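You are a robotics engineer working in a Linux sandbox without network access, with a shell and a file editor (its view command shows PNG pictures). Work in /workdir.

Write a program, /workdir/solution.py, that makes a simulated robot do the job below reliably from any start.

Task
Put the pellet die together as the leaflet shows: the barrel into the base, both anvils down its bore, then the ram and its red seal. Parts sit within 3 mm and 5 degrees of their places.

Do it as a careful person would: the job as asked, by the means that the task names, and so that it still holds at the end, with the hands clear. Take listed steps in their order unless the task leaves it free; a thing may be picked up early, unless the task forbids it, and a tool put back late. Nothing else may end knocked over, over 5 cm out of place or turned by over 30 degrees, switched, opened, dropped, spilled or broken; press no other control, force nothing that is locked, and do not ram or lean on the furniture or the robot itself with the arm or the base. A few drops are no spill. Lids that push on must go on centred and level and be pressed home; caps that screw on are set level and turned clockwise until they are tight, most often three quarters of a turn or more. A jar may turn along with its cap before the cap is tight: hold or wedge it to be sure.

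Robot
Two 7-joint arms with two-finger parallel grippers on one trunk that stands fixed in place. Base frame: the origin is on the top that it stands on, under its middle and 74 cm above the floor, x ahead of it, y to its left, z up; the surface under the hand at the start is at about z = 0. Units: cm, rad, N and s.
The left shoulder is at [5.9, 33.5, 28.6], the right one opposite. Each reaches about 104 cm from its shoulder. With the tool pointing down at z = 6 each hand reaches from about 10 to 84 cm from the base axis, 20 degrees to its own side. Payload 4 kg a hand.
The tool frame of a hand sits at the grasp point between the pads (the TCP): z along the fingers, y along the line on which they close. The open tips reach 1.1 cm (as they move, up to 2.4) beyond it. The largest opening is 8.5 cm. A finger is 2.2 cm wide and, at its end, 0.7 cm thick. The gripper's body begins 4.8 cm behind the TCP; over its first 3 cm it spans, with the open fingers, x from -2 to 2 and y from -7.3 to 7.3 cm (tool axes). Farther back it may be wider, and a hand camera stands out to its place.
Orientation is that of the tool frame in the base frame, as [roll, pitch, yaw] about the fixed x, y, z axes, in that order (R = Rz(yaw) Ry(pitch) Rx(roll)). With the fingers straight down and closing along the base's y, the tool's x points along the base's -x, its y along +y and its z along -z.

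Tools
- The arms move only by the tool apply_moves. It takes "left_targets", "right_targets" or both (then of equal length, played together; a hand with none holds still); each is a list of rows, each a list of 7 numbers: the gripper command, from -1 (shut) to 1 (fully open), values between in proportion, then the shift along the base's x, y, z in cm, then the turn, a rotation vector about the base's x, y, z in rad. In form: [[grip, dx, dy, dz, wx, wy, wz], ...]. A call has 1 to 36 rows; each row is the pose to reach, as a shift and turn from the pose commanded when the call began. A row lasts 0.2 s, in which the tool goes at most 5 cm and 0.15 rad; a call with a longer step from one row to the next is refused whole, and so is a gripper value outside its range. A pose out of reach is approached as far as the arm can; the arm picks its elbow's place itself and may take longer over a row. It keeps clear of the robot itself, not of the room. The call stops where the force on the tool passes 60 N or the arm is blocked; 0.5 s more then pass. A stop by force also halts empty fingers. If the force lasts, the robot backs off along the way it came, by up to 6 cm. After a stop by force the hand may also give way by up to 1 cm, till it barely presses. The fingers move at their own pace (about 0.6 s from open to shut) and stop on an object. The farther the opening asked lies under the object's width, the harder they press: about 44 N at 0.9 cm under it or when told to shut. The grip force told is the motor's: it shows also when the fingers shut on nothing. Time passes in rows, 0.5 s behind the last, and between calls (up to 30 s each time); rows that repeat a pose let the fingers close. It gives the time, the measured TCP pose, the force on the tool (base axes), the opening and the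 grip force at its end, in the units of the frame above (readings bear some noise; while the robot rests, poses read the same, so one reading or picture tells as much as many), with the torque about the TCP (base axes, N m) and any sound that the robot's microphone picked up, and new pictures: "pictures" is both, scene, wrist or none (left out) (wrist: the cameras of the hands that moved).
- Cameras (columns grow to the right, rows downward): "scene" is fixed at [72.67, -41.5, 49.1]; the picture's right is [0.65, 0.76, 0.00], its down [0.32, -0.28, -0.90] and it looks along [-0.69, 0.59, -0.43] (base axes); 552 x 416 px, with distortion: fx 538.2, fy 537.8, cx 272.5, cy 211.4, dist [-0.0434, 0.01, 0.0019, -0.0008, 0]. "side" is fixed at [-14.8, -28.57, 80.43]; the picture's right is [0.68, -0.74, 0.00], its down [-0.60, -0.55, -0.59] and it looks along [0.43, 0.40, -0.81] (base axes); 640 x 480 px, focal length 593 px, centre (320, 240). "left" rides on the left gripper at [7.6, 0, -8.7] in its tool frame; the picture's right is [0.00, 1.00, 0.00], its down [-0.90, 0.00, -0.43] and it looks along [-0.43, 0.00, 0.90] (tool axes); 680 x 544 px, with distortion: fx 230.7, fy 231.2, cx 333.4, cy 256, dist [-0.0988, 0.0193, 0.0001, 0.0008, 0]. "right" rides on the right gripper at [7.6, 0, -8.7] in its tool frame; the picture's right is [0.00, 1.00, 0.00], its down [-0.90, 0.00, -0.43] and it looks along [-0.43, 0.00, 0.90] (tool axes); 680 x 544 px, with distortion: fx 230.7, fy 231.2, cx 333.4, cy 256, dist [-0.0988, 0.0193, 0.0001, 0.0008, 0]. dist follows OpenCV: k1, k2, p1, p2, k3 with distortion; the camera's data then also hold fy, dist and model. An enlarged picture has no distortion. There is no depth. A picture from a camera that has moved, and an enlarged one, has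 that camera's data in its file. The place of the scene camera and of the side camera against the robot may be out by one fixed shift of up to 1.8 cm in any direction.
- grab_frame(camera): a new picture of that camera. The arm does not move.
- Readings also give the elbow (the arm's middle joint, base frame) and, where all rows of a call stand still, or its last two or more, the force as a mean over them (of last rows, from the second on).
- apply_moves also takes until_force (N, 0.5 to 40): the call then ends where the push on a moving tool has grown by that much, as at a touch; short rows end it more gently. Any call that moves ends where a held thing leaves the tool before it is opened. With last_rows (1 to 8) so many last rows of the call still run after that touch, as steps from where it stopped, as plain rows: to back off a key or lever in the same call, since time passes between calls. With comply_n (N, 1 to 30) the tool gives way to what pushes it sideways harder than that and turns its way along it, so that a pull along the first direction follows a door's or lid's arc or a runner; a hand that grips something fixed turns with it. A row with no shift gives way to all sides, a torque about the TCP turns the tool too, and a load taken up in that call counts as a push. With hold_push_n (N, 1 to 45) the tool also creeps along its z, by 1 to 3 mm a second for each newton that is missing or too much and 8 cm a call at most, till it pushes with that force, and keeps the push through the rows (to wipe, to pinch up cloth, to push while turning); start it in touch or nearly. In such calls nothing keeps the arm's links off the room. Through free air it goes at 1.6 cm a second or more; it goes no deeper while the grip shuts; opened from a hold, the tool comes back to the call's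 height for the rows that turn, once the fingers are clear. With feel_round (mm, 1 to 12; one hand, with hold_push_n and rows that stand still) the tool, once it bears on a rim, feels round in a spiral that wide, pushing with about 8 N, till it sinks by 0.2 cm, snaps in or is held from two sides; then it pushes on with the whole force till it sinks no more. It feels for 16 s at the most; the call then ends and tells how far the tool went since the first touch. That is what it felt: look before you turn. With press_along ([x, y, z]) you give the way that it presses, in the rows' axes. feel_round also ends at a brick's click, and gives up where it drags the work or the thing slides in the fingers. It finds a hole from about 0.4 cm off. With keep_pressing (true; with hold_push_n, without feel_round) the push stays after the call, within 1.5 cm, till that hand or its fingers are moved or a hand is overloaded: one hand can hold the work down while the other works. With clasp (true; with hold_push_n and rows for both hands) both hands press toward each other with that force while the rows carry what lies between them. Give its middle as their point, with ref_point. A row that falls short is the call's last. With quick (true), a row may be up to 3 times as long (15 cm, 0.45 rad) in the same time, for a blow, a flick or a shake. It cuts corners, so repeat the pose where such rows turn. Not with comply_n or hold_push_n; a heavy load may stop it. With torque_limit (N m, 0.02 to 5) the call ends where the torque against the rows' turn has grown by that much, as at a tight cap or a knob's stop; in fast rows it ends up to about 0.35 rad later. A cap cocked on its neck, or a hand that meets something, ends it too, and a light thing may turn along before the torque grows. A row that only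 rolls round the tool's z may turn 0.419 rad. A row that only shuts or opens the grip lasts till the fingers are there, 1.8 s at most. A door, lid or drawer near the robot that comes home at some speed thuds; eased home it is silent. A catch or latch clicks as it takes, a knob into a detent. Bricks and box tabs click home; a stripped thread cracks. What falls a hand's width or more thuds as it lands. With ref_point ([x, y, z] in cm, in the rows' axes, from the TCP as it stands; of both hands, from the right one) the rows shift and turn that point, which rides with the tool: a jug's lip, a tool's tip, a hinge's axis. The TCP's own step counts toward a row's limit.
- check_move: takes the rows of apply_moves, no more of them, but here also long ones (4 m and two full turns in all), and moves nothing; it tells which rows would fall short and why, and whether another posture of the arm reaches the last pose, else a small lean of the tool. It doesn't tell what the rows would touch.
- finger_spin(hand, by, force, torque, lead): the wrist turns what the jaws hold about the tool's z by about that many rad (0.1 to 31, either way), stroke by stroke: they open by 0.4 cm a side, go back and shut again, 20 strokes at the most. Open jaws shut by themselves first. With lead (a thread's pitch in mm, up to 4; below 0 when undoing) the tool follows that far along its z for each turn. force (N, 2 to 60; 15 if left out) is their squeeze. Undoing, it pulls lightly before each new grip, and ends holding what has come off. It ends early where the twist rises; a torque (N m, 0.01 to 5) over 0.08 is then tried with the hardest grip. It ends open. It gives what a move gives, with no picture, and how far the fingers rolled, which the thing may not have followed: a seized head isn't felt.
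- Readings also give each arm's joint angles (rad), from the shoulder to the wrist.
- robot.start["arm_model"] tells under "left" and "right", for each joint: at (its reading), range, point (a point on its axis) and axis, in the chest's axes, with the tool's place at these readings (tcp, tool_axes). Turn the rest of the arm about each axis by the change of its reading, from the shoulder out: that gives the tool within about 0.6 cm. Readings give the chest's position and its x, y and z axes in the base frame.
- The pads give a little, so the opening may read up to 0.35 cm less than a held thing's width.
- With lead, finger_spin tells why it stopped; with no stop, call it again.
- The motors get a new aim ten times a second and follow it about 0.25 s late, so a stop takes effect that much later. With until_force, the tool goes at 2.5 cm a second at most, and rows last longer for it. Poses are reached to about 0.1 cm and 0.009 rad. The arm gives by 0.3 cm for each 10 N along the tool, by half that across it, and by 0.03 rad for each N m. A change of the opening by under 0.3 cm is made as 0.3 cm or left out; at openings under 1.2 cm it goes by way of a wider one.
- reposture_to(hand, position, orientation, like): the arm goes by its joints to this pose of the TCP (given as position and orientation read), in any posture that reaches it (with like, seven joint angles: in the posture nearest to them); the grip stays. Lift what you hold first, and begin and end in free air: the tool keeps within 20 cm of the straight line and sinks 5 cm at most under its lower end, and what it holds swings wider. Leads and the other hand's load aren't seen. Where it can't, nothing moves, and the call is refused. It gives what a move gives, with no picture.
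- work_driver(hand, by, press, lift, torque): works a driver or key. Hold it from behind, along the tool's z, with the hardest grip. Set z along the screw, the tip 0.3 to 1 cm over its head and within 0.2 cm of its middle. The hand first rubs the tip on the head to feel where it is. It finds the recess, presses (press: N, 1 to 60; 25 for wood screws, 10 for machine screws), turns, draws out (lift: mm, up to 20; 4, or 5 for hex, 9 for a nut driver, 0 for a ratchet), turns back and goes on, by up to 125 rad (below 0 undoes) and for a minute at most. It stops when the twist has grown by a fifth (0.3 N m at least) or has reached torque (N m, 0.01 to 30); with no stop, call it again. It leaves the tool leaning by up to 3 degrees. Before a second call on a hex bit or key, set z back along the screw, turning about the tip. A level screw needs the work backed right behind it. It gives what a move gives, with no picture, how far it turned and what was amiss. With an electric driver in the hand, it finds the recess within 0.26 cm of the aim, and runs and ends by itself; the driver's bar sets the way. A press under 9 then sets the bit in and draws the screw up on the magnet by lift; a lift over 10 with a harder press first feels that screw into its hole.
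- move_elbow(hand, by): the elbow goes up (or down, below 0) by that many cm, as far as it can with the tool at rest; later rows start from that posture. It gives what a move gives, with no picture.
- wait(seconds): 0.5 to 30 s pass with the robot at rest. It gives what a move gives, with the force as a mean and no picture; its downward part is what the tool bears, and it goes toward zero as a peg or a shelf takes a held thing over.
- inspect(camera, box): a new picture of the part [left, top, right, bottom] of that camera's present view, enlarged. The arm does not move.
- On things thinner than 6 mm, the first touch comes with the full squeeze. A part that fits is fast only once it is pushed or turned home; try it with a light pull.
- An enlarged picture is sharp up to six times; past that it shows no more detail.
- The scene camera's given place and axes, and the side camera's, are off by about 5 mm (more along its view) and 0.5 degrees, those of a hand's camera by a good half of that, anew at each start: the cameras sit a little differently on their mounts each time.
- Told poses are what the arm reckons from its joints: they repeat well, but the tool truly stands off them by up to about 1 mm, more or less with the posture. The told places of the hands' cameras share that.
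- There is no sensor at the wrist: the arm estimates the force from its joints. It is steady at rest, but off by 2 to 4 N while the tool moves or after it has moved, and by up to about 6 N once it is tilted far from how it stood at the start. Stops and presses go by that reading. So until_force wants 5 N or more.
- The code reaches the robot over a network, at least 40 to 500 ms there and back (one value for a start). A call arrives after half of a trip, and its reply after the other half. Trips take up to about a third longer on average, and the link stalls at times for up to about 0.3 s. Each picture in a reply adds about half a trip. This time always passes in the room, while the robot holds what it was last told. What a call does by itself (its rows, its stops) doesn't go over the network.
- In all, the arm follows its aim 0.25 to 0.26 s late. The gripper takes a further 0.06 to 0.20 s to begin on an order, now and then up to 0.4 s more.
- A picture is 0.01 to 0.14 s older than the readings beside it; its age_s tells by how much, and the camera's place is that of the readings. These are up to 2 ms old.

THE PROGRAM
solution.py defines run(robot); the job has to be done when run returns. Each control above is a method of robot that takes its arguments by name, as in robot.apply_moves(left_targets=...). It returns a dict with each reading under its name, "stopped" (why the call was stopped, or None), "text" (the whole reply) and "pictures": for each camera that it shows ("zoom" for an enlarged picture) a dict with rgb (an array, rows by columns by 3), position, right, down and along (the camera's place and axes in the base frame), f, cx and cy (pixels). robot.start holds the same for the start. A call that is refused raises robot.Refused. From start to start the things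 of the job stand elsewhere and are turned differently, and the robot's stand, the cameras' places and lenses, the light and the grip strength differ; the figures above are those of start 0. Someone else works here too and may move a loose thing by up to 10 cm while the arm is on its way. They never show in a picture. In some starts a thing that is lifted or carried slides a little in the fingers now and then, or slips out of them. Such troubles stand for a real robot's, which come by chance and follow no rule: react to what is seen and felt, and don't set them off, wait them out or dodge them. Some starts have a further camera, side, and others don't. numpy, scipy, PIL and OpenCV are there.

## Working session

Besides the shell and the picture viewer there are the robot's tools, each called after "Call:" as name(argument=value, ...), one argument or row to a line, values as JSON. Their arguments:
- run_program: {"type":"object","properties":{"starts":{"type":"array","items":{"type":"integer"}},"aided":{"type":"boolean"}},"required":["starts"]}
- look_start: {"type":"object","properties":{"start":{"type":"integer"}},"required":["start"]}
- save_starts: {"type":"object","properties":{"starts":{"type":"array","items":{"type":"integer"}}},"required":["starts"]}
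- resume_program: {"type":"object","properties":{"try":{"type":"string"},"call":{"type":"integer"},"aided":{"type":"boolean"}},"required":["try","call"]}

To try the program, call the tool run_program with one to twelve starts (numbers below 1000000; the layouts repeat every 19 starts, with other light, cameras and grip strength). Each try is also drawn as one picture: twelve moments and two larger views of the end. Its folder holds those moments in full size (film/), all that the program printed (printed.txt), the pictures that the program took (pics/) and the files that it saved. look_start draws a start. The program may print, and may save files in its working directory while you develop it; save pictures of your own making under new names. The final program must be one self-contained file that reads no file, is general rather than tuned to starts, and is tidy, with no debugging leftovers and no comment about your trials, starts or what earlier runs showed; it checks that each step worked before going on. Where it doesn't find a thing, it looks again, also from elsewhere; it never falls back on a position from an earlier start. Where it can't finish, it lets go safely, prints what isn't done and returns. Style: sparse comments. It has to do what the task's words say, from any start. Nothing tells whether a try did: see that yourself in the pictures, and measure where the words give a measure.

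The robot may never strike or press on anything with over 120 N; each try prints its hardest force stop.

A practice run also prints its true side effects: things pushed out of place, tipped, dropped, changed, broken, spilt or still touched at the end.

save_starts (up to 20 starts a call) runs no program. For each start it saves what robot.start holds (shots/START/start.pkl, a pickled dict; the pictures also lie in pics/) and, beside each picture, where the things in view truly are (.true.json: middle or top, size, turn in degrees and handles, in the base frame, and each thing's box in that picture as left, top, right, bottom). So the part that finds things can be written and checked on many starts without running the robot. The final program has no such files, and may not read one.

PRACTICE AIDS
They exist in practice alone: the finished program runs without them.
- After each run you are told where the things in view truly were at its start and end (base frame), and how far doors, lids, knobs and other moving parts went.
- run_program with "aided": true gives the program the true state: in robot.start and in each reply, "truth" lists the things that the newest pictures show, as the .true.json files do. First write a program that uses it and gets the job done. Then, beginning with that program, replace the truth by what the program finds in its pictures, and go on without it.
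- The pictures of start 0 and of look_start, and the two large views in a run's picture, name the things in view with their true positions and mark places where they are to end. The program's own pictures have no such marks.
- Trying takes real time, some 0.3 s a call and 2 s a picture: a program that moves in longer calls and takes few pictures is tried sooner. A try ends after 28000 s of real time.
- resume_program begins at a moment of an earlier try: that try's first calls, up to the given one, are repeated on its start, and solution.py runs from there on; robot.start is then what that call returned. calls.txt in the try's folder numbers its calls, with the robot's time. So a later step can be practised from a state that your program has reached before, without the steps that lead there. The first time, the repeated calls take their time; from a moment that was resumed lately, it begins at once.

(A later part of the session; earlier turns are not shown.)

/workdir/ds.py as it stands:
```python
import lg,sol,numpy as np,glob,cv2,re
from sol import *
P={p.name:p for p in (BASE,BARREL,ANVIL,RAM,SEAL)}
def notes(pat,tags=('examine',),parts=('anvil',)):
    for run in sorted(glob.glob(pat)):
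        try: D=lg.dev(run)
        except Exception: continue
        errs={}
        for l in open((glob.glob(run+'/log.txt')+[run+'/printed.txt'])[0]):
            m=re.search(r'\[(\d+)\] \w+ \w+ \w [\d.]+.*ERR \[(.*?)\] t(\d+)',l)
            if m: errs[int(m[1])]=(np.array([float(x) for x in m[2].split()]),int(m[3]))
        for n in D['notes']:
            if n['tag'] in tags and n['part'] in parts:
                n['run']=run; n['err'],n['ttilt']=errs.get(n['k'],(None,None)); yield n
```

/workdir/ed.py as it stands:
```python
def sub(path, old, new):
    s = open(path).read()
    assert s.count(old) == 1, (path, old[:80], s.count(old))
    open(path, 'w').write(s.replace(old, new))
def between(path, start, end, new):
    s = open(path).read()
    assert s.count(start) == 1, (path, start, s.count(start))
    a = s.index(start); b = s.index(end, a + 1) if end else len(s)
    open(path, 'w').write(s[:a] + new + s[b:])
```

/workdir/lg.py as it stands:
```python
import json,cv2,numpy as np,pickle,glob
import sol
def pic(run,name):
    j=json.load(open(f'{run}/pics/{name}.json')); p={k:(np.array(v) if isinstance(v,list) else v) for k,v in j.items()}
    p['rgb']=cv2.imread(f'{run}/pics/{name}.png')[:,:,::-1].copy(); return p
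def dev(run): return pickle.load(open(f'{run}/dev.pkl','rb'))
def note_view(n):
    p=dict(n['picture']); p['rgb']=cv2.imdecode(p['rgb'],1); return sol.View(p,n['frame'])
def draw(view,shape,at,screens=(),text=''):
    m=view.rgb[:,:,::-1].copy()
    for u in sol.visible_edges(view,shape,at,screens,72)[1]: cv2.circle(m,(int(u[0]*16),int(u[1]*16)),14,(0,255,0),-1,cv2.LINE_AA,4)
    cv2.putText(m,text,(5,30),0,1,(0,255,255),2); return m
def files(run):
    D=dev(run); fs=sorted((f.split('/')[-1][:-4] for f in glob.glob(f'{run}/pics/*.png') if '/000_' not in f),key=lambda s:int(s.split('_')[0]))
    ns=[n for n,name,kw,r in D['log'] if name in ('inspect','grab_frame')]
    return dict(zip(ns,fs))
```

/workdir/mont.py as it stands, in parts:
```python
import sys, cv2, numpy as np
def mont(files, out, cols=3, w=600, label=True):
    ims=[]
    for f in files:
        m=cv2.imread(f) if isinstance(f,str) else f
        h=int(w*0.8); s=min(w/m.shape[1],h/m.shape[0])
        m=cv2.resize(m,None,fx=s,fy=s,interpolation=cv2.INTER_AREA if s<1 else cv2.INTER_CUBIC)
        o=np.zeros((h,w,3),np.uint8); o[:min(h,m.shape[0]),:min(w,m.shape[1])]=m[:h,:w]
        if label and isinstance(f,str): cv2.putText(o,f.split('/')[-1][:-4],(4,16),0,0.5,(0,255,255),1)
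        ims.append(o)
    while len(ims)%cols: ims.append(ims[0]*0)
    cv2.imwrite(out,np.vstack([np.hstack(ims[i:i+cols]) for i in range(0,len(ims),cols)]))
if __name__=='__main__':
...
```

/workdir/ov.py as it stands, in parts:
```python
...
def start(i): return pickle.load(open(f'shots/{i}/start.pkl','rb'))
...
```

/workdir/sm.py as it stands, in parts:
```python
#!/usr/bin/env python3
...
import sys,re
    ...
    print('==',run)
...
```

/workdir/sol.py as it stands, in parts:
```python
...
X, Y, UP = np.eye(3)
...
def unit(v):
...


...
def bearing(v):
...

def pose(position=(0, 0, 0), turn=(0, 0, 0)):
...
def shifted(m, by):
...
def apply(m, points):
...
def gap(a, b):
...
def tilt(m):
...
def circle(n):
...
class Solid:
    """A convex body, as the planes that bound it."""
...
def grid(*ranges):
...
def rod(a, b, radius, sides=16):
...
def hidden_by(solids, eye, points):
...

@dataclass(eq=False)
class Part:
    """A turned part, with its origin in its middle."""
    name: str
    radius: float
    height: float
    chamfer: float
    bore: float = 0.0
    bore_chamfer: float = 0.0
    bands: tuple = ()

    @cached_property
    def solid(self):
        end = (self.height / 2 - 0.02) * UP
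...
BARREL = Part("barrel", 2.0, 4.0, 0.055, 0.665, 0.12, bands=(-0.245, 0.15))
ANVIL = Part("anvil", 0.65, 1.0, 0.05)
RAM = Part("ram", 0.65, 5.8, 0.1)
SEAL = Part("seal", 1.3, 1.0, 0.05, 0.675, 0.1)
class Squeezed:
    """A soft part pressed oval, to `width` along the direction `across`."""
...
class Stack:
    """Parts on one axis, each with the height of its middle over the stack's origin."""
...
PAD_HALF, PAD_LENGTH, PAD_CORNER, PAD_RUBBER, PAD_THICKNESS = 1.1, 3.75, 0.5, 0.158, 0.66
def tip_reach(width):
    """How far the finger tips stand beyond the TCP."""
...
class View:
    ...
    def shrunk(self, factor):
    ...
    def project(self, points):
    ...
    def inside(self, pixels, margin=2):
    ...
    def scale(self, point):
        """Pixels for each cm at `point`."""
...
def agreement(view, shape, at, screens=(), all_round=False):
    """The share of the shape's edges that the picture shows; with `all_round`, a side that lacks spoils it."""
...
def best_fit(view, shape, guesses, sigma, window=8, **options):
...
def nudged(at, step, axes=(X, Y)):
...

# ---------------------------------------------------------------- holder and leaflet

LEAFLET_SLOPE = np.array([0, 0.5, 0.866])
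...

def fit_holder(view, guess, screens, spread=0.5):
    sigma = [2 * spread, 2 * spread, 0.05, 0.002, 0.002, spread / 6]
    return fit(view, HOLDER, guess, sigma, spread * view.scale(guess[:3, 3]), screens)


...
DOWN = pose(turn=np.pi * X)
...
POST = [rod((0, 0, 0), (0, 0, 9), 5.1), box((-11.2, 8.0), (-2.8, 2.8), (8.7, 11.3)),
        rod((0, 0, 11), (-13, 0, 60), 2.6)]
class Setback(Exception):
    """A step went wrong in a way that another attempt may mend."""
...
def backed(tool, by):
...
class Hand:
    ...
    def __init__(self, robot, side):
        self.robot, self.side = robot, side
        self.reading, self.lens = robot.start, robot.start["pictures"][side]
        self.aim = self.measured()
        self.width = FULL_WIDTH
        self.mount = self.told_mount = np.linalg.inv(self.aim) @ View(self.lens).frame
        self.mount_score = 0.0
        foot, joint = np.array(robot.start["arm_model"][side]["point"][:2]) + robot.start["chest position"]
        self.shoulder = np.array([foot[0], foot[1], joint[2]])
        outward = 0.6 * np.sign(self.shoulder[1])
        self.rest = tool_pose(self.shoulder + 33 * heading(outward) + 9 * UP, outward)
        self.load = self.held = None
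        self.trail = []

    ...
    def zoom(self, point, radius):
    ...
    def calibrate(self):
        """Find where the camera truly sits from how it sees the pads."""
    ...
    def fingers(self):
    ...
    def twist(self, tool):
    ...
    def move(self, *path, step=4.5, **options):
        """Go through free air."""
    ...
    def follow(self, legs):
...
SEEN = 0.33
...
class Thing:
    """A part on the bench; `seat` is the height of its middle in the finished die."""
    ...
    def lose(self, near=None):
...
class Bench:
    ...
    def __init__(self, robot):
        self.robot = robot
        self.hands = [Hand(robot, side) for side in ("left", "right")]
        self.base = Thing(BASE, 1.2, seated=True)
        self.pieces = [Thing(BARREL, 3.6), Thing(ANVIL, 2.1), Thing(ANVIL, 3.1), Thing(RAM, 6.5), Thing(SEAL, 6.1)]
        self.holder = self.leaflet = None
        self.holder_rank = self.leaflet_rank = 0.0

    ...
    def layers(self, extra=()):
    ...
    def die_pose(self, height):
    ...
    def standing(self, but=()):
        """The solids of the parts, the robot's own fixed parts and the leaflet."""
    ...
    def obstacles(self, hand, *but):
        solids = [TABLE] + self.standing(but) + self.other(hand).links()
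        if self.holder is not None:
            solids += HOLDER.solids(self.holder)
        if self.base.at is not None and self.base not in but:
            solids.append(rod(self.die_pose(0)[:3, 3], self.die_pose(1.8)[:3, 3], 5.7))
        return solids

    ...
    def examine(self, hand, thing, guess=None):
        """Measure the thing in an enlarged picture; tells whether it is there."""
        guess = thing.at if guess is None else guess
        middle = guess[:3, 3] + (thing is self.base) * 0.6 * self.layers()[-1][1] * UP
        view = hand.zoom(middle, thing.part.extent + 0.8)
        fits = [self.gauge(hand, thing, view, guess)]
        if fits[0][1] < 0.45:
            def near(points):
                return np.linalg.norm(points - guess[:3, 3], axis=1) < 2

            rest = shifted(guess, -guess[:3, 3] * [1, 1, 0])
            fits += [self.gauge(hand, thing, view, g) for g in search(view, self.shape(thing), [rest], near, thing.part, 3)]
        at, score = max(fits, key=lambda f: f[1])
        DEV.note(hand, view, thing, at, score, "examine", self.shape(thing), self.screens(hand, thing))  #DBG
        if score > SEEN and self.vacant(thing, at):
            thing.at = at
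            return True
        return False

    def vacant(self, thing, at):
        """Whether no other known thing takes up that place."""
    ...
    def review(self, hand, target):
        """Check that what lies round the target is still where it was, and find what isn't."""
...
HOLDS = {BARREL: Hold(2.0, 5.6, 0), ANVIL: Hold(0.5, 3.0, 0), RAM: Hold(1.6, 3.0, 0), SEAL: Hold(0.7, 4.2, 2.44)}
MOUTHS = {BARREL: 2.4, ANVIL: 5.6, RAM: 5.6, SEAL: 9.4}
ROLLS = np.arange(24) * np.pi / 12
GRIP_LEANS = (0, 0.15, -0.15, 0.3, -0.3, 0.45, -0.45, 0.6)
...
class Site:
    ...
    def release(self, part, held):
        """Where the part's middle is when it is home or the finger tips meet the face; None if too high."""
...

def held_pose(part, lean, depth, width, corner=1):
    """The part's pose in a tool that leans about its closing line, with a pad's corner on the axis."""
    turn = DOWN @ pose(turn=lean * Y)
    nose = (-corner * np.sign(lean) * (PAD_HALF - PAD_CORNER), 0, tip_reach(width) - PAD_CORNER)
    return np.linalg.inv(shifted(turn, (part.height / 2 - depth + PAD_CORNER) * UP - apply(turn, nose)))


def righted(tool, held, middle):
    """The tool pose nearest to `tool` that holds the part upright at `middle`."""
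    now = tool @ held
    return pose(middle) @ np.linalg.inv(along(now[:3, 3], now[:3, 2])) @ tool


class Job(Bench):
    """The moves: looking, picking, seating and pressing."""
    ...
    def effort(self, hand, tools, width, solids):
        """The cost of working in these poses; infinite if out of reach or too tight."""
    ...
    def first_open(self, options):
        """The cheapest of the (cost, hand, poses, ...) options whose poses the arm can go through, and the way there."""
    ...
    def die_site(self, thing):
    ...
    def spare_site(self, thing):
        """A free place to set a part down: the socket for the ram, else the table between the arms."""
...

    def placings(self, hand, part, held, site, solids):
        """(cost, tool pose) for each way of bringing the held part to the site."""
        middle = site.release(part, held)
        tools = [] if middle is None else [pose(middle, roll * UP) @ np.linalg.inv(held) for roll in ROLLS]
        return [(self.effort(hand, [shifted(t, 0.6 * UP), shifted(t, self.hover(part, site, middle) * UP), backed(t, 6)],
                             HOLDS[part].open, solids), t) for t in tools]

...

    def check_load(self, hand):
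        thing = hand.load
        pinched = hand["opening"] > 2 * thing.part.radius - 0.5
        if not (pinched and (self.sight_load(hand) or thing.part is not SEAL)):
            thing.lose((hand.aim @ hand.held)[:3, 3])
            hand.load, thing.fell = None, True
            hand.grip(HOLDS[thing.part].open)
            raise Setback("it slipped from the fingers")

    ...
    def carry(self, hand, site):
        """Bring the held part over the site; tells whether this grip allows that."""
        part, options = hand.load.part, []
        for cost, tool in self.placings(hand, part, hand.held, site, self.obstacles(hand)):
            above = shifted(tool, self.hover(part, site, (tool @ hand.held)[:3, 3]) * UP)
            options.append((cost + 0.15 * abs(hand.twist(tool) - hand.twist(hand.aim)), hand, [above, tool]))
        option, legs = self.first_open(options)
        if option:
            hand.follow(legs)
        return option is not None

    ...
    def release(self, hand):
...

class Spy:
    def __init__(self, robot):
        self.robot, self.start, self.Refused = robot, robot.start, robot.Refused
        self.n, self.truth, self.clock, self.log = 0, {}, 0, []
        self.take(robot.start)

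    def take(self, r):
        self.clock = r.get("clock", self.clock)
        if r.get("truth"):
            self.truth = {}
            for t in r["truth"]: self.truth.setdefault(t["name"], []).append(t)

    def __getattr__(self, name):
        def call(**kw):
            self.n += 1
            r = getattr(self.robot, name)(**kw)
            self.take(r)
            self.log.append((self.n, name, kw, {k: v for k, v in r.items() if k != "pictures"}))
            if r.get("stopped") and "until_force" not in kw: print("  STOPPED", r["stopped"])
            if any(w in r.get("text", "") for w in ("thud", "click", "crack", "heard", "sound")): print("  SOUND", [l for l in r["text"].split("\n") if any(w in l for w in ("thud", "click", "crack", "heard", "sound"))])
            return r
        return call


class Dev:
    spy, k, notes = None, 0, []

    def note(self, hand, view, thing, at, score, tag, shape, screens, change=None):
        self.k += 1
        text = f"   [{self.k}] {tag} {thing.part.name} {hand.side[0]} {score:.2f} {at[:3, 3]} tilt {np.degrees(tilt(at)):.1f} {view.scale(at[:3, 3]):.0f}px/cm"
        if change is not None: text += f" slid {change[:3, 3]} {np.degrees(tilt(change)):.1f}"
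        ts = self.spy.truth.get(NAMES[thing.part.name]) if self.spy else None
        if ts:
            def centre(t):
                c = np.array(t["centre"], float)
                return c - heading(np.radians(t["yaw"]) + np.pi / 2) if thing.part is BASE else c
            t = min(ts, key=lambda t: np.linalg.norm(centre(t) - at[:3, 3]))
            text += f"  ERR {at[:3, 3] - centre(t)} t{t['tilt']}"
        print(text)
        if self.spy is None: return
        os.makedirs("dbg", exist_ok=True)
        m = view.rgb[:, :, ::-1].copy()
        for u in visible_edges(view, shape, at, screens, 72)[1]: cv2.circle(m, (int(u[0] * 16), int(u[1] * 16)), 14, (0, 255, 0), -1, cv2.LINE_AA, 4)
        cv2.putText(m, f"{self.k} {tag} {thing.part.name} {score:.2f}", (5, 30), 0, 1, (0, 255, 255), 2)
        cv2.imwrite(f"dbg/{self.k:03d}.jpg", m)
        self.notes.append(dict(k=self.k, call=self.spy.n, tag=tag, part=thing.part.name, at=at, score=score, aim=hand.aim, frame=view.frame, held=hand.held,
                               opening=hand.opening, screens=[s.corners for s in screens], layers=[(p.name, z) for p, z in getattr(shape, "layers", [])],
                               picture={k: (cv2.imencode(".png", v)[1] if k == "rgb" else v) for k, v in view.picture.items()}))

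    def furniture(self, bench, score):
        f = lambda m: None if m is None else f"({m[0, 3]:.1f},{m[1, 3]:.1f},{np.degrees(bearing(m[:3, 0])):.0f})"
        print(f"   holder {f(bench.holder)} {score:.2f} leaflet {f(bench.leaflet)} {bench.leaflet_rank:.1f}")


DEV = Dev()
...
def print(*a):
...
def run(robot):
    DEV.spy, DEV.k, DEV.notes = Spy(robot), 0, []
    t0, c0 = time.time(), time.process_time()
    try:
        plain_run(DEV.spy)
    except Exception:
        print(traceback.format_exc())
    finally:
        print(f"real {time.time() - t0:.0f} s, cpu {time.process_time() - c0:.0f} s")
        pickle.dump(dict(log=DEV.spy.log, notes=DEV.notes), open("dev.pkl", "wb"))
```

```bash
cd /workdir; sed -n '/pick ram/,/The ram is in/p' runs/015_start5/log.txt | grep -v holder | cut -c1-175; python3 sm.py runs/015_start10 runs/015_start11 | cut -c1-170 | grep -v "pick \(barrel\|anvil\|ram\)"
```

```text
101  176s   pick ram with right cost 0.6 tilt 0.15 lean 0.15 twist -0.7 at [ 22.1 -15.    3.7]
105  185s    [31] examine ram r 0.81 [ 22.02 -14.9    3.71] tilt 0.0 70px/cm  ERR [-0.08  0.1   0.01] t0
107  190s    [32] examine ram r 0.81 [ 22.01 -14.93   3.71] tilt 0.0 71px/cm  ERR [-0.09  0.07  0.01] t0
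110  196s   STOPPED stopped in row 5 (right hand): the held thing left the tool; the commanded pose is now the measured one
110  196s Trying the ram again: the right arm stopped short: stopped in row 5 (right hand): the held thing left the tool; the commanded pose is now the measured one.
111  198s Trying the ram again: it slipped from the fingers.
111  198s   look 0 at [ 22. -14.   1.] for ['ram']
116  203s    [33] examine ram r 0.94 [ 22.04 -14.95   3.7 ] tilt 0.0 50px/cm  ERR [-0.06  0.15  0.  ] t0
117  203s   pick ram with right cost 0.6 tilt 0.15 lean 0.15 twist -0.7 at [ 22.  -14.9   3.7]
121  211s    [34] examine ram r 0.81 [ 21.99 -14.97   3.71] tilt 0.0 71px/cm  ERR [-0.11  0.13  0.01] t0
123  215s    [35] examine ram r 0.80 [ 21.99 -14.97   3.72] tilt 0.0 71px/cm  ERR [-0.11  0.13  0.02] t0
127  222s    [36] held ram r 0.73 [ 22.01 -15.03   7.76] tilt 0.0 78px/cm slid [ 0.03 -0.    0.02] 0.2  ERR [-0.09  0.07  0.06] t0
131  228s    [37] examine base r 0.65 [16.92 23.19  1.24] tilt 0.0 54px/cm  ERR [-0.03  0.13  0.04] t0
132  228s    [38] held ram r 0.74 [16.89 23.21 10.11] tilt 0.0 78px/cm slid [0.01 0.   0.02] 0.1  ERR [-0.11  0.11  0.01] t0
134  238s   lower: None [ 0.5 -3.9  6.3]
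135  238s    [39] held ram r 0.71 [16.93 23.22  6.48] tilt 0.5 78px/cm slid [ 0.01 -0.    0.01] 0.0  ERR [-0.07  0.02 -0.02] t0
135  238s   short -0.06 of entry 2.00
138  243s    [40] examine base r 0.65 [16.91 23.19  1.22] tilt 0.0 55px/cm  ERR [-0.04  0.12  0.02] t0
139  243s    [41] on_axis ram r 0.83 [16.92 23.21  6.52] tilt 0.1 62px/cm  ERR [-0.08  0.11  0.02] t0
139  243s The ram is in place.
== runs/015_start10
127  155s   pick seal with left cost 1.3 tilt 0.00 lean 0.00 twist -1.6 at [58.   7.3  1.3]
146  181s    [44] held seal l 0.64 [40.32 -8.52 10.16] tilt 3.3 110px/cm slid [0.28 0.   0.4 ] 3.2  ERR [-0.18 -0.12  0.36] t1
146  181s   short 0.44 of entry 0.18
149  185s Trying the seal again: it has shifted in the fingers.
160  198s Trying the seal again: it needs another grip.
161  198s   pick seal with left cost 0.7 tilt 0.05 lean 0.00 twist -1.7 at [44.8  3.1  0.8]
201  257s real 469 s, cpu 50 s
== runs/015_start11
124  185s Trying the seal again: no grip reaches it.
124  185s   look 0 at [ 14. -23.   1.] for ['seal']
129  192s   no route
129  192s   retrace 31
131  203s   pick seal with left cost 18.1 tilt 0.35 lean 0.45 twist 2.2 at [ 13.5 -24.6   1. ]
140  221s   STOPPED stopped in row 2 (left hand): the held thing left the tool; the commanded pose is now the measured one
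167  268s   STOPPED stopped in row 5 (left hand): the held thing left the tool; the commanded pose is now the measured one
173  280s real 459 s, cpu 40 s
```

```bash
cd /workdir && sed -n '/^127 /,/^175 /p' runs/015_start10/log.txt | grep -v holder | cut -c1-150; grep -n "seal" runs/015_start11/log.txt | head -8 | cut -c1-150; python3 mont.py v/a.jpg 4 420 runs/015_start10/dbg/{043,044,046,050}.jpg runs/015_start11/dbg/{007,040,041}.jpg runs/015_start7/dbg/027.jpg
```

```text
127  155s   pick seal with left cost 1.3 tilt 0.00 lean 0.00 twist -1.6 at [58.   7.3  1.3]
132  164s    [39] examine seal l 0.76 [58.03  7.37  1.3 ] tilt 0.0 78px/cm  ERR [0.03 0.07 0.  ] t0
134  167s    [40] examine seal l 0.72 [58.06  7.39  1.31] tilt 0.0 99px/cm  ERR [0.06 0.09 0.01] t0
138  172s    [41] held seal l 0.47 [58.03  7.41  4.38] tilt 0.7 105px/cm slid [ 0.02 -0.    0.03] 0.7  ERR [0.03 0.01 0.08] t0
142  177s    [42] examine base l 0.62 [40.54 -8.33  1.22] tilt 0.0 51px/cm  ERR [-0.    0.03  0.02] t0
143  177s    [43] held seal l 0.51 [40.49 -8.39 11.43] tilt 0.8 106px/cm slid [0.03 0.01 0.03] 0.4  ERR [-0.01  0.01  0.13] t0
145  181s   lower: None [0.6 0.  2.1]
146  181s    [44] held seal l 0.64 [40.32 -8.52 10.16] tilt 3.3 110px/cm slid [0.28 0.   0.4 ] 3.2  ERR [-0.18 -0.12  0.36] t1
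146  181s   short 0.44 of entry 0.18
148  185s    [45] examine base l 0.69 [40.55 -8.34  1.21] tilt 0.0 51px/cm  ERR [0.01 0.02 0.01] t0
149  185s    [46] held seal l 0.61 [40.21 -8.5  11.4 ] tilt 3.3 110px/cm slid [ 0.03 -0.   -0.04] 0.1  ERR [-0.29 -0.2   0.5 ] t1
149  185s Trying the seal again: it has shifted in the fingers.
150  185s    [47] held seal l 0.61 [40.21 -8.48 11.39] tilt 3.3 110px/cm slid [-0. -0.  0.] 0.1  ERR [-0.29 -0.18  0.49] t1
155  190s    [48] held seal l 0.52 [44.79  3.1   2.04] tilt 1.8 109px/cm slid [-0.02 -0.   -0.08] 1.5  ERR [-0.21 -0.2   0.44] t3
157  192s   lower: None [-0.1  0.4  2.1]
158  192s    [49] held seal l 0.68 [44.84  3.13  0.77] tilt 2.6 109px/cm slid [-0.13  0.01  0.1 ] 2.6  ERR [-0.06 -0.17  0.27] t0
158  192s   short 0.16 of entry -0.11
160  198s Trying the seal again: it needs another grip.
161  198s   pick seal with left cost 0.7 tilt 0.05 lean 0.00 twist -1.7 at [44.8  3.1  0.8]
165  202s    [50] examine seal l 0.77 [44.98  3.31  0.5 ] tilt 0.0 77px/cm  ERR [0.08 0.01 0.  ] t0
167  205s    [51] examine seal l 0.72 [45.    3.35  0.52] tilt 0.0 99px/cm  ERR [0.1  0.05 0.02] t0
171  209s    [52] held seal l 0.45 [44.99  3.29  3.6 ] tilt 0.6 106px/cm slid [0.07 0.   0.03] 0.5  ERR [ 0.09 -0.01  0.  ] t0
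175  214s    [53] examine base l 0.62 [40.53 -8.31  1.21] tilt 0.0 51px/cm  ERR [-0.02  0.05  0.01] t0
15: 21   26s     comb seal [ 13.4 -24.5   1. ] 0.72 fallen False
16: 22   26s    [4] examine seal l 0.75 [ 13.35 -24.53   1.05] tilt 28.0 37px/cm  ERR [-0.05 -0.03  0.05] t28
73:124  185s Trying the seal again: no grip reaches it.
74:124  185s   look 0 at [ 14. -23.   1.] for ['seal']
76:128  192s     comb seal [ 13.5 -24.6   1. ] 0.75 fallen False
77:129  192s    [39] examine seal l 0.76 [ 13.53 -24.62   1.04] tilt 27.2 46px/cm  ERR [ 0.13 -0.12  0.04] t27
80:131  203s   pick seal with left cost 18.1 tilt 0.35 lean 0.45 twist 2.2 at [ 13.5 -24.6   1. ]
82:136  213s    [40] examine seal l 0.73 [ 13.57 -24.51   1.04] tilt 27.6 78px/cm  ERR [ 0.17 -0.01  0.04] t27
```

View /workdir/v/a.jpg

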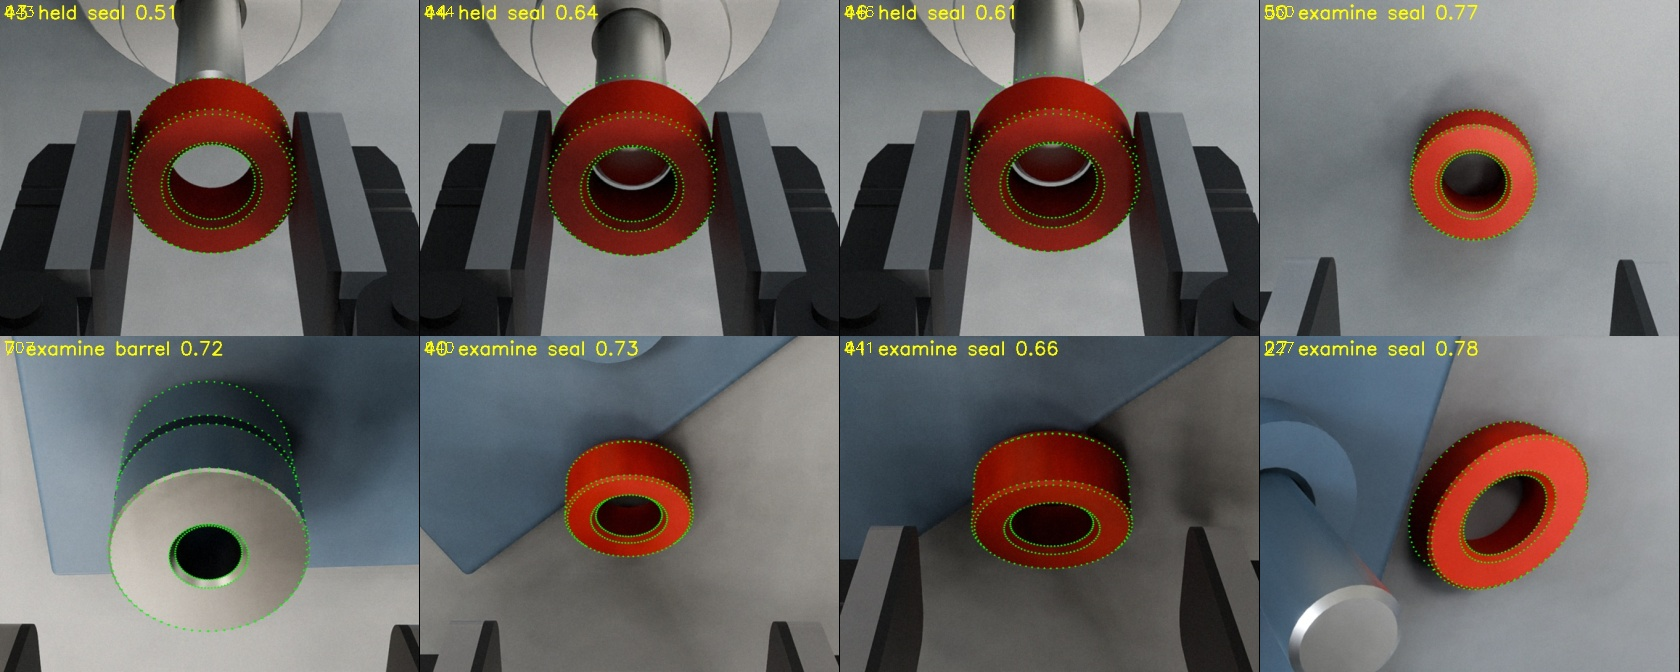

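```bash
cd /workdir && cat > t.py <<'EOF'
from ds import *
rows=[]
for n in notes('runs/015*',parts=('base',)):
    if n['score']<0.4: continue
    truthc=None
    rows.append(n)
seen={}
out=[]
for n in rows:
    c=seen[n['run']]=seen.get(n['run'],0)+1
    if c not in (1,2,5,9): continue
    v=lg.note_view(n); r,g,b=v.channels
    gold=((r-b)/(r+b+20)>0.25)&((r-g)/(r+g+20)<0.25)
    best=[]
    for z in (0.6,0.9,1.2,1.5):
        pts=n['at'][:3,3]*[1,1,0]+z*UP+circle(72)[:,None]*np.array([3.9,4.2,4.5,4.8,5.1,5.4])[:,None]
        px=v.project(pts); ins=v.inside(px); u,w=np.clip(px,0,v.size-1).astype(int).transpose(2,0,1)
        s=(gold[w,u]&ins).sum(1); best.append((int(s.max()),int((s==s.max()).sum()),int(np.argmax(s)*5)))
    out.append(f"{n['run'][9:]} {n['k']} {best}")
print('\n'.join(out))
EOF
python3 t.py
```

```text
 start10 2 [(1, 1, 235), (2, 1, 235), (3, 1, 235), (2, 1, 240)]
start10 10 [(4, 1, 240), (4
```

```bash
cd /workdir && python3 t.py > /tmp/o.txt 2>&1; wc /tmp/o.txt; cat /tmp/o.txt | cut -c1-100
```

```text
 2 20 92 /tmp/o.txt
 start10 2 [(1, 1, 235), (2, 1, 235), (3, 1, 235), (2, 1, 240)]
start10 10 [(4, 1, 240), (4
```

```bash
cd /workdir && echo "from builtins import print" >> ds.py && python3 t.py | cut -c1-100; grep -h -m1 "examine base" runs/015*/log.txt | head -0; python3 - <<'EOF'
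for s,y in ((10,147),(11,135),(12,40),(17,67),(5,-133),(7,-21),(8,80),(9,-91)): print(s,(y+90)%360,end='; ')
EOF
```

```text
start10 2 [(1, 1, 235), (2, 1, 235), (3, 1, 235), (2, 1, 240)]
start10 10 [(4, 1, 240), (4, 1, 240), (4, 2, 235), (5, 1, 235)]
start10 21 [(3, 2, 235), (4, 1, 240), (5, 1, 235), (5, 1, 235)]
start10 37 [(4, 1, 240), (4, 1, 240), (2, 1, 240), (2, 1, 235)]
start11 2 [(6, 1, 225), (4, 1, 225), (6, 2, 225), (5, 1, 225)]
start11 10 [(6, 2, 220), (6, 1, 225), (6, 2, 225), (5, 2, 225)]
start11 21 [(3, 1, 220), (2, 1, 225), (4, 1, 225), (4, 1, 225)]
start11 37 [(5, 2, 220), (5, 1, 225), (5, 2, 225), (6, 2, 225)]
start12 2 [(2, 2, 130), (3, 1, 130), (2, 2, 125), (2, 2, 125)]
start12 12 [(6, 1, 130), (6, 1, 130), (5, 1, 125), (4, 1, 125)]
start12 23 [(6, 1, 130), (6, 1, 130), (5, 1, 125), (6, 1, 125)]
start12 39 [(6, 1, 130), (6, 1, 130), (5, 1, 125), (6, 1, 125)]
start17 2 [(5, 1, 155), (6, 1, 160), (6, 1, 160), (6, 1, 160)]
start17 10 [(6, 1, 155), (6, 2, 155), (6, 1, 160), (6, 1, 160)]
start17 23 [(6, 1, 155), (6, 1, 155), (6, 1, 155), (5, 2, 155)]
start17 39 [(4, 1, 155), (4, 2, 155), (5, 1, 155), (4, 1, 155)]
start5 2 [(6, 1, 320), (6, 1, 315), (6, 1, 315), (6, 1, 310)]
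start5 10 [(2, 2, 315), (5, 1, 315), (5, 1, 315), (5, 1, 315)]
start5 21 [(2, 1, 320), (6, 2, 315), (6, 2, 315), (1, 1, 320)]
start5 40 [(2, 1, 320), (6, 2, 315), (6, 2, 315), (5, 1, 320)]
start7 2 [(1, 1, 70), (0, 72, 0), (3, 1, 65), (3, 2, 65)]
start7 11 [(1, 1, 65), (0, 72, 0), (0, 72, 0), (1, 1, 70)]
start7 22 [(6, 2, 70), (6, 1, 70), (6, 2, 65), (6, 1, 65)]
start8 2 [(6, 1, 170), (6, 1, 170), (5, 1, 175), (6, 1, 175)]
start8 10 [(3, 1, 170), (3, 1, 170), (3, 1, 170), (3, 1, 170)]
start8 21 [(3, 1, 165), (3, 2, 165), (3, 2, 165), (3, 1, 170)]
start8 37 [(5, 1, 170), (5, 1, 170), (6, 1, 170), (6, 2, 165)]
start9 2 [(6, 1, 0), (5, 1, 355), (6, 1, 355), (4, 1, 350)]
start9 11 [(0, 72, 0), (0, 72, 0), (0, 72, 0), (0, 72, 0)]
start9 22 [(4, 1, 0), (4, 1, 0), (4, 1, 0), (5, 1, 0)]
start9 38 [(6, 1, 355), (5, 1, 355), (6, 1, 0), (2, 1, 5)]
10 237; 11 225; 12 130; 17 157; 5 317; 7 69; 8 170; 9 359; 
```

```bash
cd /workdir && python3 - <<'EOF'
from ed import *
sub('p2_scene.py', '''def fit_holder(''', '''def find_nipple(view, at):
    """The direction in which the brass nipple stands out of the base, or None."""
    r, _, b = view.channels
    brass = ((r - b) / (r + b + 20) > 0.25) & ~view.red
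    ways = circle(72)
    pixels = view.project([at[:3, 3] + ways * radius + z * UP for radius, z in grid(np.arange(3.9, 5.5, 0.3), (-0.2, 0.1))])
    u, v = np.clip(pixels, 0, view.size - 1).astype(int).T
    counts = (brass[v, u] & view.inside(pixels).T).sum(1)
    return ways[np.argmax(counts)] if counts.max() >= 4 else None


def fit_holder(''')
sub('p2_scene.py', 'holder and leaflet\n', 'leaflet, nipple and holder\n')
sub('p4_job.py', 'self.holder = self.leaflet = None', 'self.holder = self.leaflet = self.nipple = None')
sub('p4_job.py', '''            solids.append(rod(self.die_pose(0)[:3, 3], self.die_pose(1.8)[:3, 3], 5.7))
''', '''            low, middle, high = (self.die_pose(z)[:3, 3] for z in (0, 1.2, 1.8))
            solids.append(rod(low, high, 5.7) if self.nipple is None else rod(middle, middle + 5.8 * self.nipple, 0.75, 8))
''')
sub('p4_job.py', '''        if score > SEEN and self.vacant(thing, at):
            thing.at = at
            return True
        return False
''', '''        if score <= SEEN or not self.vacant(thing, at):
            return False
        if thing is self.base and ((nipple := find_nipple(view, at)) is not None or thing.at is None):
            self.nipple = nipple
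        thing.at = at
        return True
''')

between('p5_work.py', '''@dataclass
class Hold:''', 'MOUTHS =', '''@dataclass
class Hold:
    """How deep the finger tips go below a part's top, and the openings before and in the grip."""
    depth: float
    open: float
    shut: float


# For each part a hold with room to spare and one for cramped places.
# The seal is only just pinched: squeezed oval, it would cock on the ram.
HOLDS = {BARREL: (Hold(2.0, 5.6, 0), Hold(1.4, 4.7, 0)), ANVIL: (Hold(0.5, 3.0, 0), Hold(0.42, 2.0, 0)),
         RAM: (Hold(1.6, 3.0, 0), Hold(1.3, 2.0, 0)), SEAL: (Hold(0.7, 4.2, 2.44), Hold(0.55, 3.2, 2.44))}
''')
between('p5_work.py', 'def held_pose(', 'def righted(', '''def held_pose(part, lean, depth, width, corner=None):
    """The part's pose in a tool that leans about its closing line, with a pad's corner on the axis.

    `corner` is 1 or -1 for the one that leads when the lean has that sign, and 0 for the pad's middle.
    """
    turn, corner = DOWN @ pose(turn=lean * Y), np.sign(lean) if corner is None else corner
    nose = (-corner * (PAD_HALF - PAD_CORNER), 0, tip_reach(width) - PAD_CORNER)
    return np.linalg.inv(shifted(turn, (part.height / 2 - depth + PAD_CORNER) * UP - apply(turn, nose)))


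''')
between('p5_work.py', '    def placings(self', '    def check_load(', '''    def placings(self, hand, part, held, width, site, solids):
        """(cost, tool pose) for each way of bringing the held part to the site."""
        middle = site.release(part, held)
        if middle is None:
            return []
        tools, hover = [pose(middle, roll * UP) @ np.linalg.inv(held) for roll in ROLLS], self.hover(part, site, middle)
        costs = [self.effort(hand, [shifted(t, 0.6 * UP), shifted(t, hover * UP), backed(t, 6)], width, solids) for t in tools]
        return [(cost, tool) for cost, tool in zip(costs, tools) if cost < np.inf]

    @staticmethod
    def hover(part, site, middle):
        return site.mouth + part.height / 2 + 1.6 - middle[2]

    @staticmethod
    def grips(thing, hold, cramped):
        """(the part's pose, lean, the part's pose in the tool) for each grip that is worth trying."""
        part, width = thing.part, 2 * thing.part.radius
        if tilt(thing.at) < 1.2:
            kinds = grid(GRIP_LEANS + (-0.6, 0.75), (1, -1)) if cramped else grid(GRIP_LEANS, (None,))
            return [(thing.at, lean, held_pose(part, lean, hold.depth, width, corner)) for lean, corner in kinds]
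        depth, trailing = (hold.depth, 1) if part.radius > 1 else (hold.depth - 0.25, -1)
        leans = (0.55, 0.7, 0.85, 1.0, 1.15, -0.55, -0.7, -0.85, -1.0) if cramped else (0.7, 0.85, -0.7)
        return [(thing.at @ end, lean, held_pose(part, lean, depth, width, trailing * np.sign(lean)))
                for end, lean in grid((np.eye(4), DOWN), leans)]

    @staticmethod
    def lifted(thing, tool):
        return shifted(tool, (4.0 if thing.part is RAM else 2.0) * UP)

    def pick_options(self, thing, site, cramped):
        part, hold, options = thing.part, HOLDS[thing.part][cramped], []
        for hand in self.hands:
            solids = [s for s in self.obstacles(hand, thing) if s.high[2] < 45 or s in POST]
            for at, lean, held in self.grips(thing, hold, cramped):
                picks, top = [], apply(at, part.radius * circle(8) + part.height / 2 * UP)
                for roll in ROLLS if tilt(at) < 1.2 else bearing(at[2, :2]) + np.array([0, np.pi]):
                    tool = at @ pose(turn=roll * UP) @ np.linalg.inv(held)
                    poses = [backed(tool, 5), tool, self.lifted(thing, tool)]
                    if (cost := self.effort(hand, poses, hold.open, solids)) < np.inf:
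                        picks.append((cost + 4 * hidden_by(solids, apply(tool, hand.mount[:3, 3]), top).mean(), poses))
                places = self.placings(hand, part, held, hold.open, site, solids) if picks else []
                extra = 5 * lean ** 2 + 0.3 * (lean != 0) + 0.5 * (gap(hand.aim, hand.rest) < 3) + 3 * cramped
                for cost, poses in picks if places else []:
                    total, place = min(((c + 0.1 * abs(hand.twist(p) - hand.twist(poses[1])), p) for c, p in places),
                                       key=lambda p: p[0])
                    total += cost + extra + 0.1 * abs(hand.twist(poses[0]) - hand.twist(hand.aim))
                    options.append((total, hand, poses + [shifted(place, 3 * UP), place], held, hold))
        return options

    def plan_pick(self, thing):
        """A grip that suits the die, or else one that lets the part be set down in a better place."""
        for site in (self.die_site(thing), self.spare_site(thing)):
            options = self.pick_options(thing, site, False)
            option, legs = self.first_open([o for o in options if o[0] < 6])
            if option is None:
                option, legs = self.first_open([o for o in options if o[0] >= 6] + self.pick_options(thing, site, True))
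            if option:
                return option, legs
        thing.decoys.append(thing.at[:3, 3])
        thing.lose()
        raise Setback("no grip reaches it")

    def pick(self, thing):
        (cost, hand, (_, grasp, *_), held, hold), legs = self.plan_pick(thing)
        print(f"  pick {thing.part.name} with {hand.side} cost {cost:.1f} tilt {tilt(grasp):.2f} lean {tilt(held):.2f} open {hold.open} twist {hand.twist(grasp):.1f} at {thing.at[:3, 3].round(1)} t{np.degrees(tilt(thing.at)):.0f}")  #DBG
        hand.grip(hold.open)
        hand.follow(legs)
        if hand.mount_score < 0.7:
            hand.calibrate()
            hand.grip(hold.open)
        self.review(hand, thing)
        for short in (1.0, 0.0):
            before = thing.at
            if not self.examine(hand, thing):
                thing.decoys.append(before[:3, 3])
                thing.lose()
                raise Setback("it isn't where it was")
            axis = thing.at[:3, 2] * np.sign(thing.at[:3, 2] @ before[:3, 2])
            grasp = pose(thing.at[:3, 3], np.cross(before[:3, 2], axis)) @ pose(-before[:3, 3]) @ grasp
            tight = self.effort(hand, [grasp], hold.open, self.obstacles(hand, thing)) == np.inf
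            if tight or gap(before, thing.at) > 1.5 or axis @ before[:3, 2] < np.cos(0.25):
                raise Setback("it lies otherwise than was thought")
            if short:
                hand.move(backed(grasp, 4), backed(grasp, short), step=1.0, until_force=12)
        hand.move(grasp, step=0.3, until_force=12)
        hand.grip(hold.shut)
        if abs(hand["opening"] - 2 * thing.part.radius) > 0.4:
            hand.grip(hold.open)
            hand.move(backed(hand.aim, 5))
            thing.fell = True
            raise Setback("the fingers missed it")
        hand.load, hand.held, hand.hold = thing, held, hold
        hand.move(self.lifted(thing, hand.aim), step=0.8)
        self.check_load(hand)
        return hand

    def sight_load(self, hand):
        """Measure how the part sits in the fingers; tells whether it was seen.

        One picture tells little about distance, so a slide is sought along the plumb line first.
        """
        part = hand.load.part
        view = hand.zoom((hand.aim @ hand.held)[:3, 3], part.extent + 0.5)
        pinch = pose((part.height - hand.hold.depth) / 2 * UP)
        shape = Squeezed(part, hand.held[1, :3], hand["opening"] + 0.02) if part is SEAL else part
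        shape, expected, closing = Stack([(shape, -pinch[2, 3])]), hand.aim @ hand.held @ pinch, hand.aim[:3, 1]
        level = unit(np.cross(closing, UP))
        plumb = np.cross(level, closing)
        options = dict(screens=hand.fingers() + self.standing(), prior=expected, axes=np.column_stack([level, closing, plumb]))
        window, small = 0.12 * view.scale(expected[:3, 3]), view.shrunk(14 / view.scale(expected[:3, 3]))
        at, score = best_fit(view, shape, nudged(expected, 0.1, [plumb]), [0.015, 0.03, 0.1, 0.004, 0.03, 0.004],
                             window, **options)
        for enough, aside, play in ((0.5, [0], 0.015), (0.38, np.arange(-0.6, 0.7, 0.15), 1)):
            if score < enough or gap(at, expected) > 0.15 and play < 1:
                guesses = [pose(expected[:3, 3] + x * level + z * plumb, turn * closing) @ pose(-expected[:3, 3]) @ expected
                           for x, z, turn in grid(aside, np.arange(-2.4, 0.8, 0.15), np.arange(-0.6, 0.7, 0.15))]
                guesses = sorted(guesses, key=lambda g: -agreement(small, shape, g, options["screens"][:6]))[:10]
                slid, slid_score = best_fit(view, shape, [at] + guesses, [play, 0.03, 1, 0.004, 0.5, 0.004], window, **options)
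                if slid_score > score + 0.05:
                    at, score = slid, slid_score
        at = at @ np.linalg.inv(pinch)
        DEV.note(hand, view, hand.load, at, score, "held", shape.layers[0][0], options["screens"], np.linalg.inv(hand.held) @ np.linalg.inv(hand.aim) @ at)  #DBG
        if score > 0.28:
            hand.held = np.linalg.inv(hand.aim) @ at
        return score > 0.28

''')
sub('p5_work.py', '''            hand.grip(HOLDS[thing.part].open)
            raise Setback("it slipped''', '''            hand.grip(hand.hold.open)
            raise Setback("it slipped''')
sub('p5_work.py', 'self.placings(hand, part, hand.held, site, self.obstacles(hand))', 'self.placings(hand, part, hand.held, hand.hold.open, site, self.obstacles(hand))')
sub('p5_work.py', '''        hand.grip(HOLDS[thing.part].open)
        hand.move(backed(hand.aim, 6), step=1.0)''', '''        hand.grip(hand.hold.open)
        hand.move(backed(hand.aim, 6), step=1.0)''')
sub('p3_arms.py', 'self.load = self.held = None', 'self.load = self.held = self.hold = None')

sub('tail_dev.py', '''            r = getattr(self.robot, name)(**kw)
''', '''            drop = name == "apply_moves" and self.dropping(kw)
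            r = getattr(self.robot, name)(**kw)
            if drop:
                key, grip = drop
                r = dict(self.robot.apply_moves(**{key: [[grip, 0, 0, 0, 0, 0, 0]] * 2}), stopped="stopped: the held thing left the tool")
''')
sub('tail_dev.py', '''    def __getattr__(self, name):
''', '''    def dropping(self, kw):
        job = DEV.job
        hand = next((h for h in job.hands if h.load), None) if job else None
        if hand is None or f"{hand.side}_targets" not in kw or len(kw) > 1: return None
        key, i = f"{hand.side}_targets", job.pieces.index(hand.load)
        rows = kw[key]
        if i not in self.drops or len(rows) < 3 or self.rng.random() > (0.8 if np.linalg.norm(rows[-1][1:3]) > 6 else 0.15): return None
        self.drops.remove(i)
        k, grip = int(self.rng.integers(0, len(rows) - 1)), rows[0][0]
        kw[key] = [[(2 * (hand.hold.open + 0.5) / 8.5 - 1) if j >= k else grip, *row[1:]] for j, row in enumerate((rows + rows[-1:] * 2)[:k + 3])]
        print(f"DROP {hand.load.part.name} near {(hand.aim[:3, 3] + rows[k][1:4]).round(0)}")
        return key, grip

    def __getattr__(self, name):
''')
sub('tail_dev.py', '''        self.take(robot.start)
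''', '''        self.take(robot.start)
        self.rng = np.random.default_rng(int(robot.start["pictures"]["left"]["rgb"].sum()))
        self.drops = list(DROPS)
''')
sub('tail_dev.py', '''class Spy:''', '''DROPS = [] # SET


class Spy:''')
sub('tail_dev.py', "spy, k, notes = None, 0, []", "spy, k, notes, job = None, 0, [], None")
sub('tail_dev.py', '''    def furniture(self, bench, score):
''', '''    def furniture(self, bench, score):
        self.job = bench
''')
sub('tail_dev.py', "DEV.spy, DEV.k, DEV.notes = Spy(robot), 0, []", "DEV.spy, DEV.k, DEV.notes, DEV.job = Spy(robot), 0, [], None")
EOF
cat > build.sh <<'EOF'
#!/bin/bash
# build.sh dev [drops e.g. 0,1,3,4] | final
cd /workdir
if [ "$1" = final ]; then cat p[1-9]_*.py | grep -v '#DBG' > solution.py
else cat p[1-9]_*.py tail_dev.py | sed "s/^DROPS = .*/DROPS = [$2]/" > solution.py; fi
cat p[1-9]_*.py tail_dev.py > sol.py
python3 -c "import ast;ast.parse(open('solution.py').read())" && wc -l solution.py
EOF
./build.sh dev
cat > t.py <<'EOF'
from ds import *
import pickle,time
class R: pass
r=R(); r.start=pickle.load(open('shots/0/start.pkl','rb')); r.Refused=Exception
job=Job(r); hand=job.hands[0]; sol.print=lambda *a:None
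res={}
for run in sorted(glob.glob('runs/01[345]*')):
    D=lg.dev(run); op={n:x for n,_,_,x in D['log']}; prev=None
    for n in notes(run,tags=('held',),parts=('anvil','barrel','seal','ram')):
        v=lg.note_view(n); part=P[n['part']]
        if prev is None or prev['part']!=n['part'] or n['k']-prev['k']>2: held=n['held']
        prev=n
        hand.aim=n['aim']; hand.held=held; hand.hold=HOLDS[part][0]; hand.load=Thing(part,0)
        rr=op[n['call']]; side=min(('left','right'),key=lambda s:np.linalg.norm(np.array(rr[s+'_position'])-n['aim'][:3,3]))
        k=n['call']
        while 'row' not in str(op[k].get('text','')) and k>1 and D['log'][k-1][1]!='apply_moves': k-=1
        hand.reading={'left_opening':op[k][side+'_opening']}
        hand.zoom=lambda *a: v
        job.standing=lambda: [Solid(c) for c in n['screens'][6:]]
        got={}
        DEV.note=lambda h,vv,t,at,score,*a: got.update(at=at,score=score)
        t0=time.time(); ok=job.sight_load(hand); 
        ch=np.linalg.inv(held)@hand.held; held=hand.held
        if n['err'] is None: continue
        e=got['at'][:3,3]-(n['at'][:3,3]-n['err'])
        res.setdefault(n['part'],[]).append((got['score'],n['score'],e[2],n['err'][2]))
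        if np.abs(ch[:3,3]).max()>0.13 or got['score']<0.45 or tilt(ch)>0.04: print(run[5:],n['k'],n['part'],round(n['score'],2),'->',round(got['score'],2),'slid',ch[:3,3].round(2),round(np.degrees(tilt(ch)),1),'err',e.round(2),'was',n['err'],f'{time.time()-t0:.1f}s')
for p,v in res.items(): v=np.array(v); print(p,len(v),v.mean(0).round(2),v.std(0).round(2))
EOF
python3 t.py
```

```text
1799 solution.pyTraceback (most recent call last):
  File "/workdir/t.py", line 14, in <module>
    rr=op[n['call']]; side=min(('left','right'),key=lambda s:np.linalg.norm(np.array(rr[s+'_position'])-n['aim'][:3,3]))
                           ~~~^^^^^^^^^^^^^^^^^^^^^^^^^^^^^^^^^^^^^^^^^^^^^^^^^^^^^^^^^^^^^^^^^^^^^^^^^^^^^^^^^^^^^^^^^^
  File "/workdir/t.py", line 14, in <lambda>
    rr=op[n['call']]; side=min(('left','right'),key=lambda s:np.linalg.norm(np.array(rr[s+'_position'])-n['aim'][:3,3]))
                                                                                     ~~^^^^^^^^^^^^^^^
KeyError: 'left_position'
```

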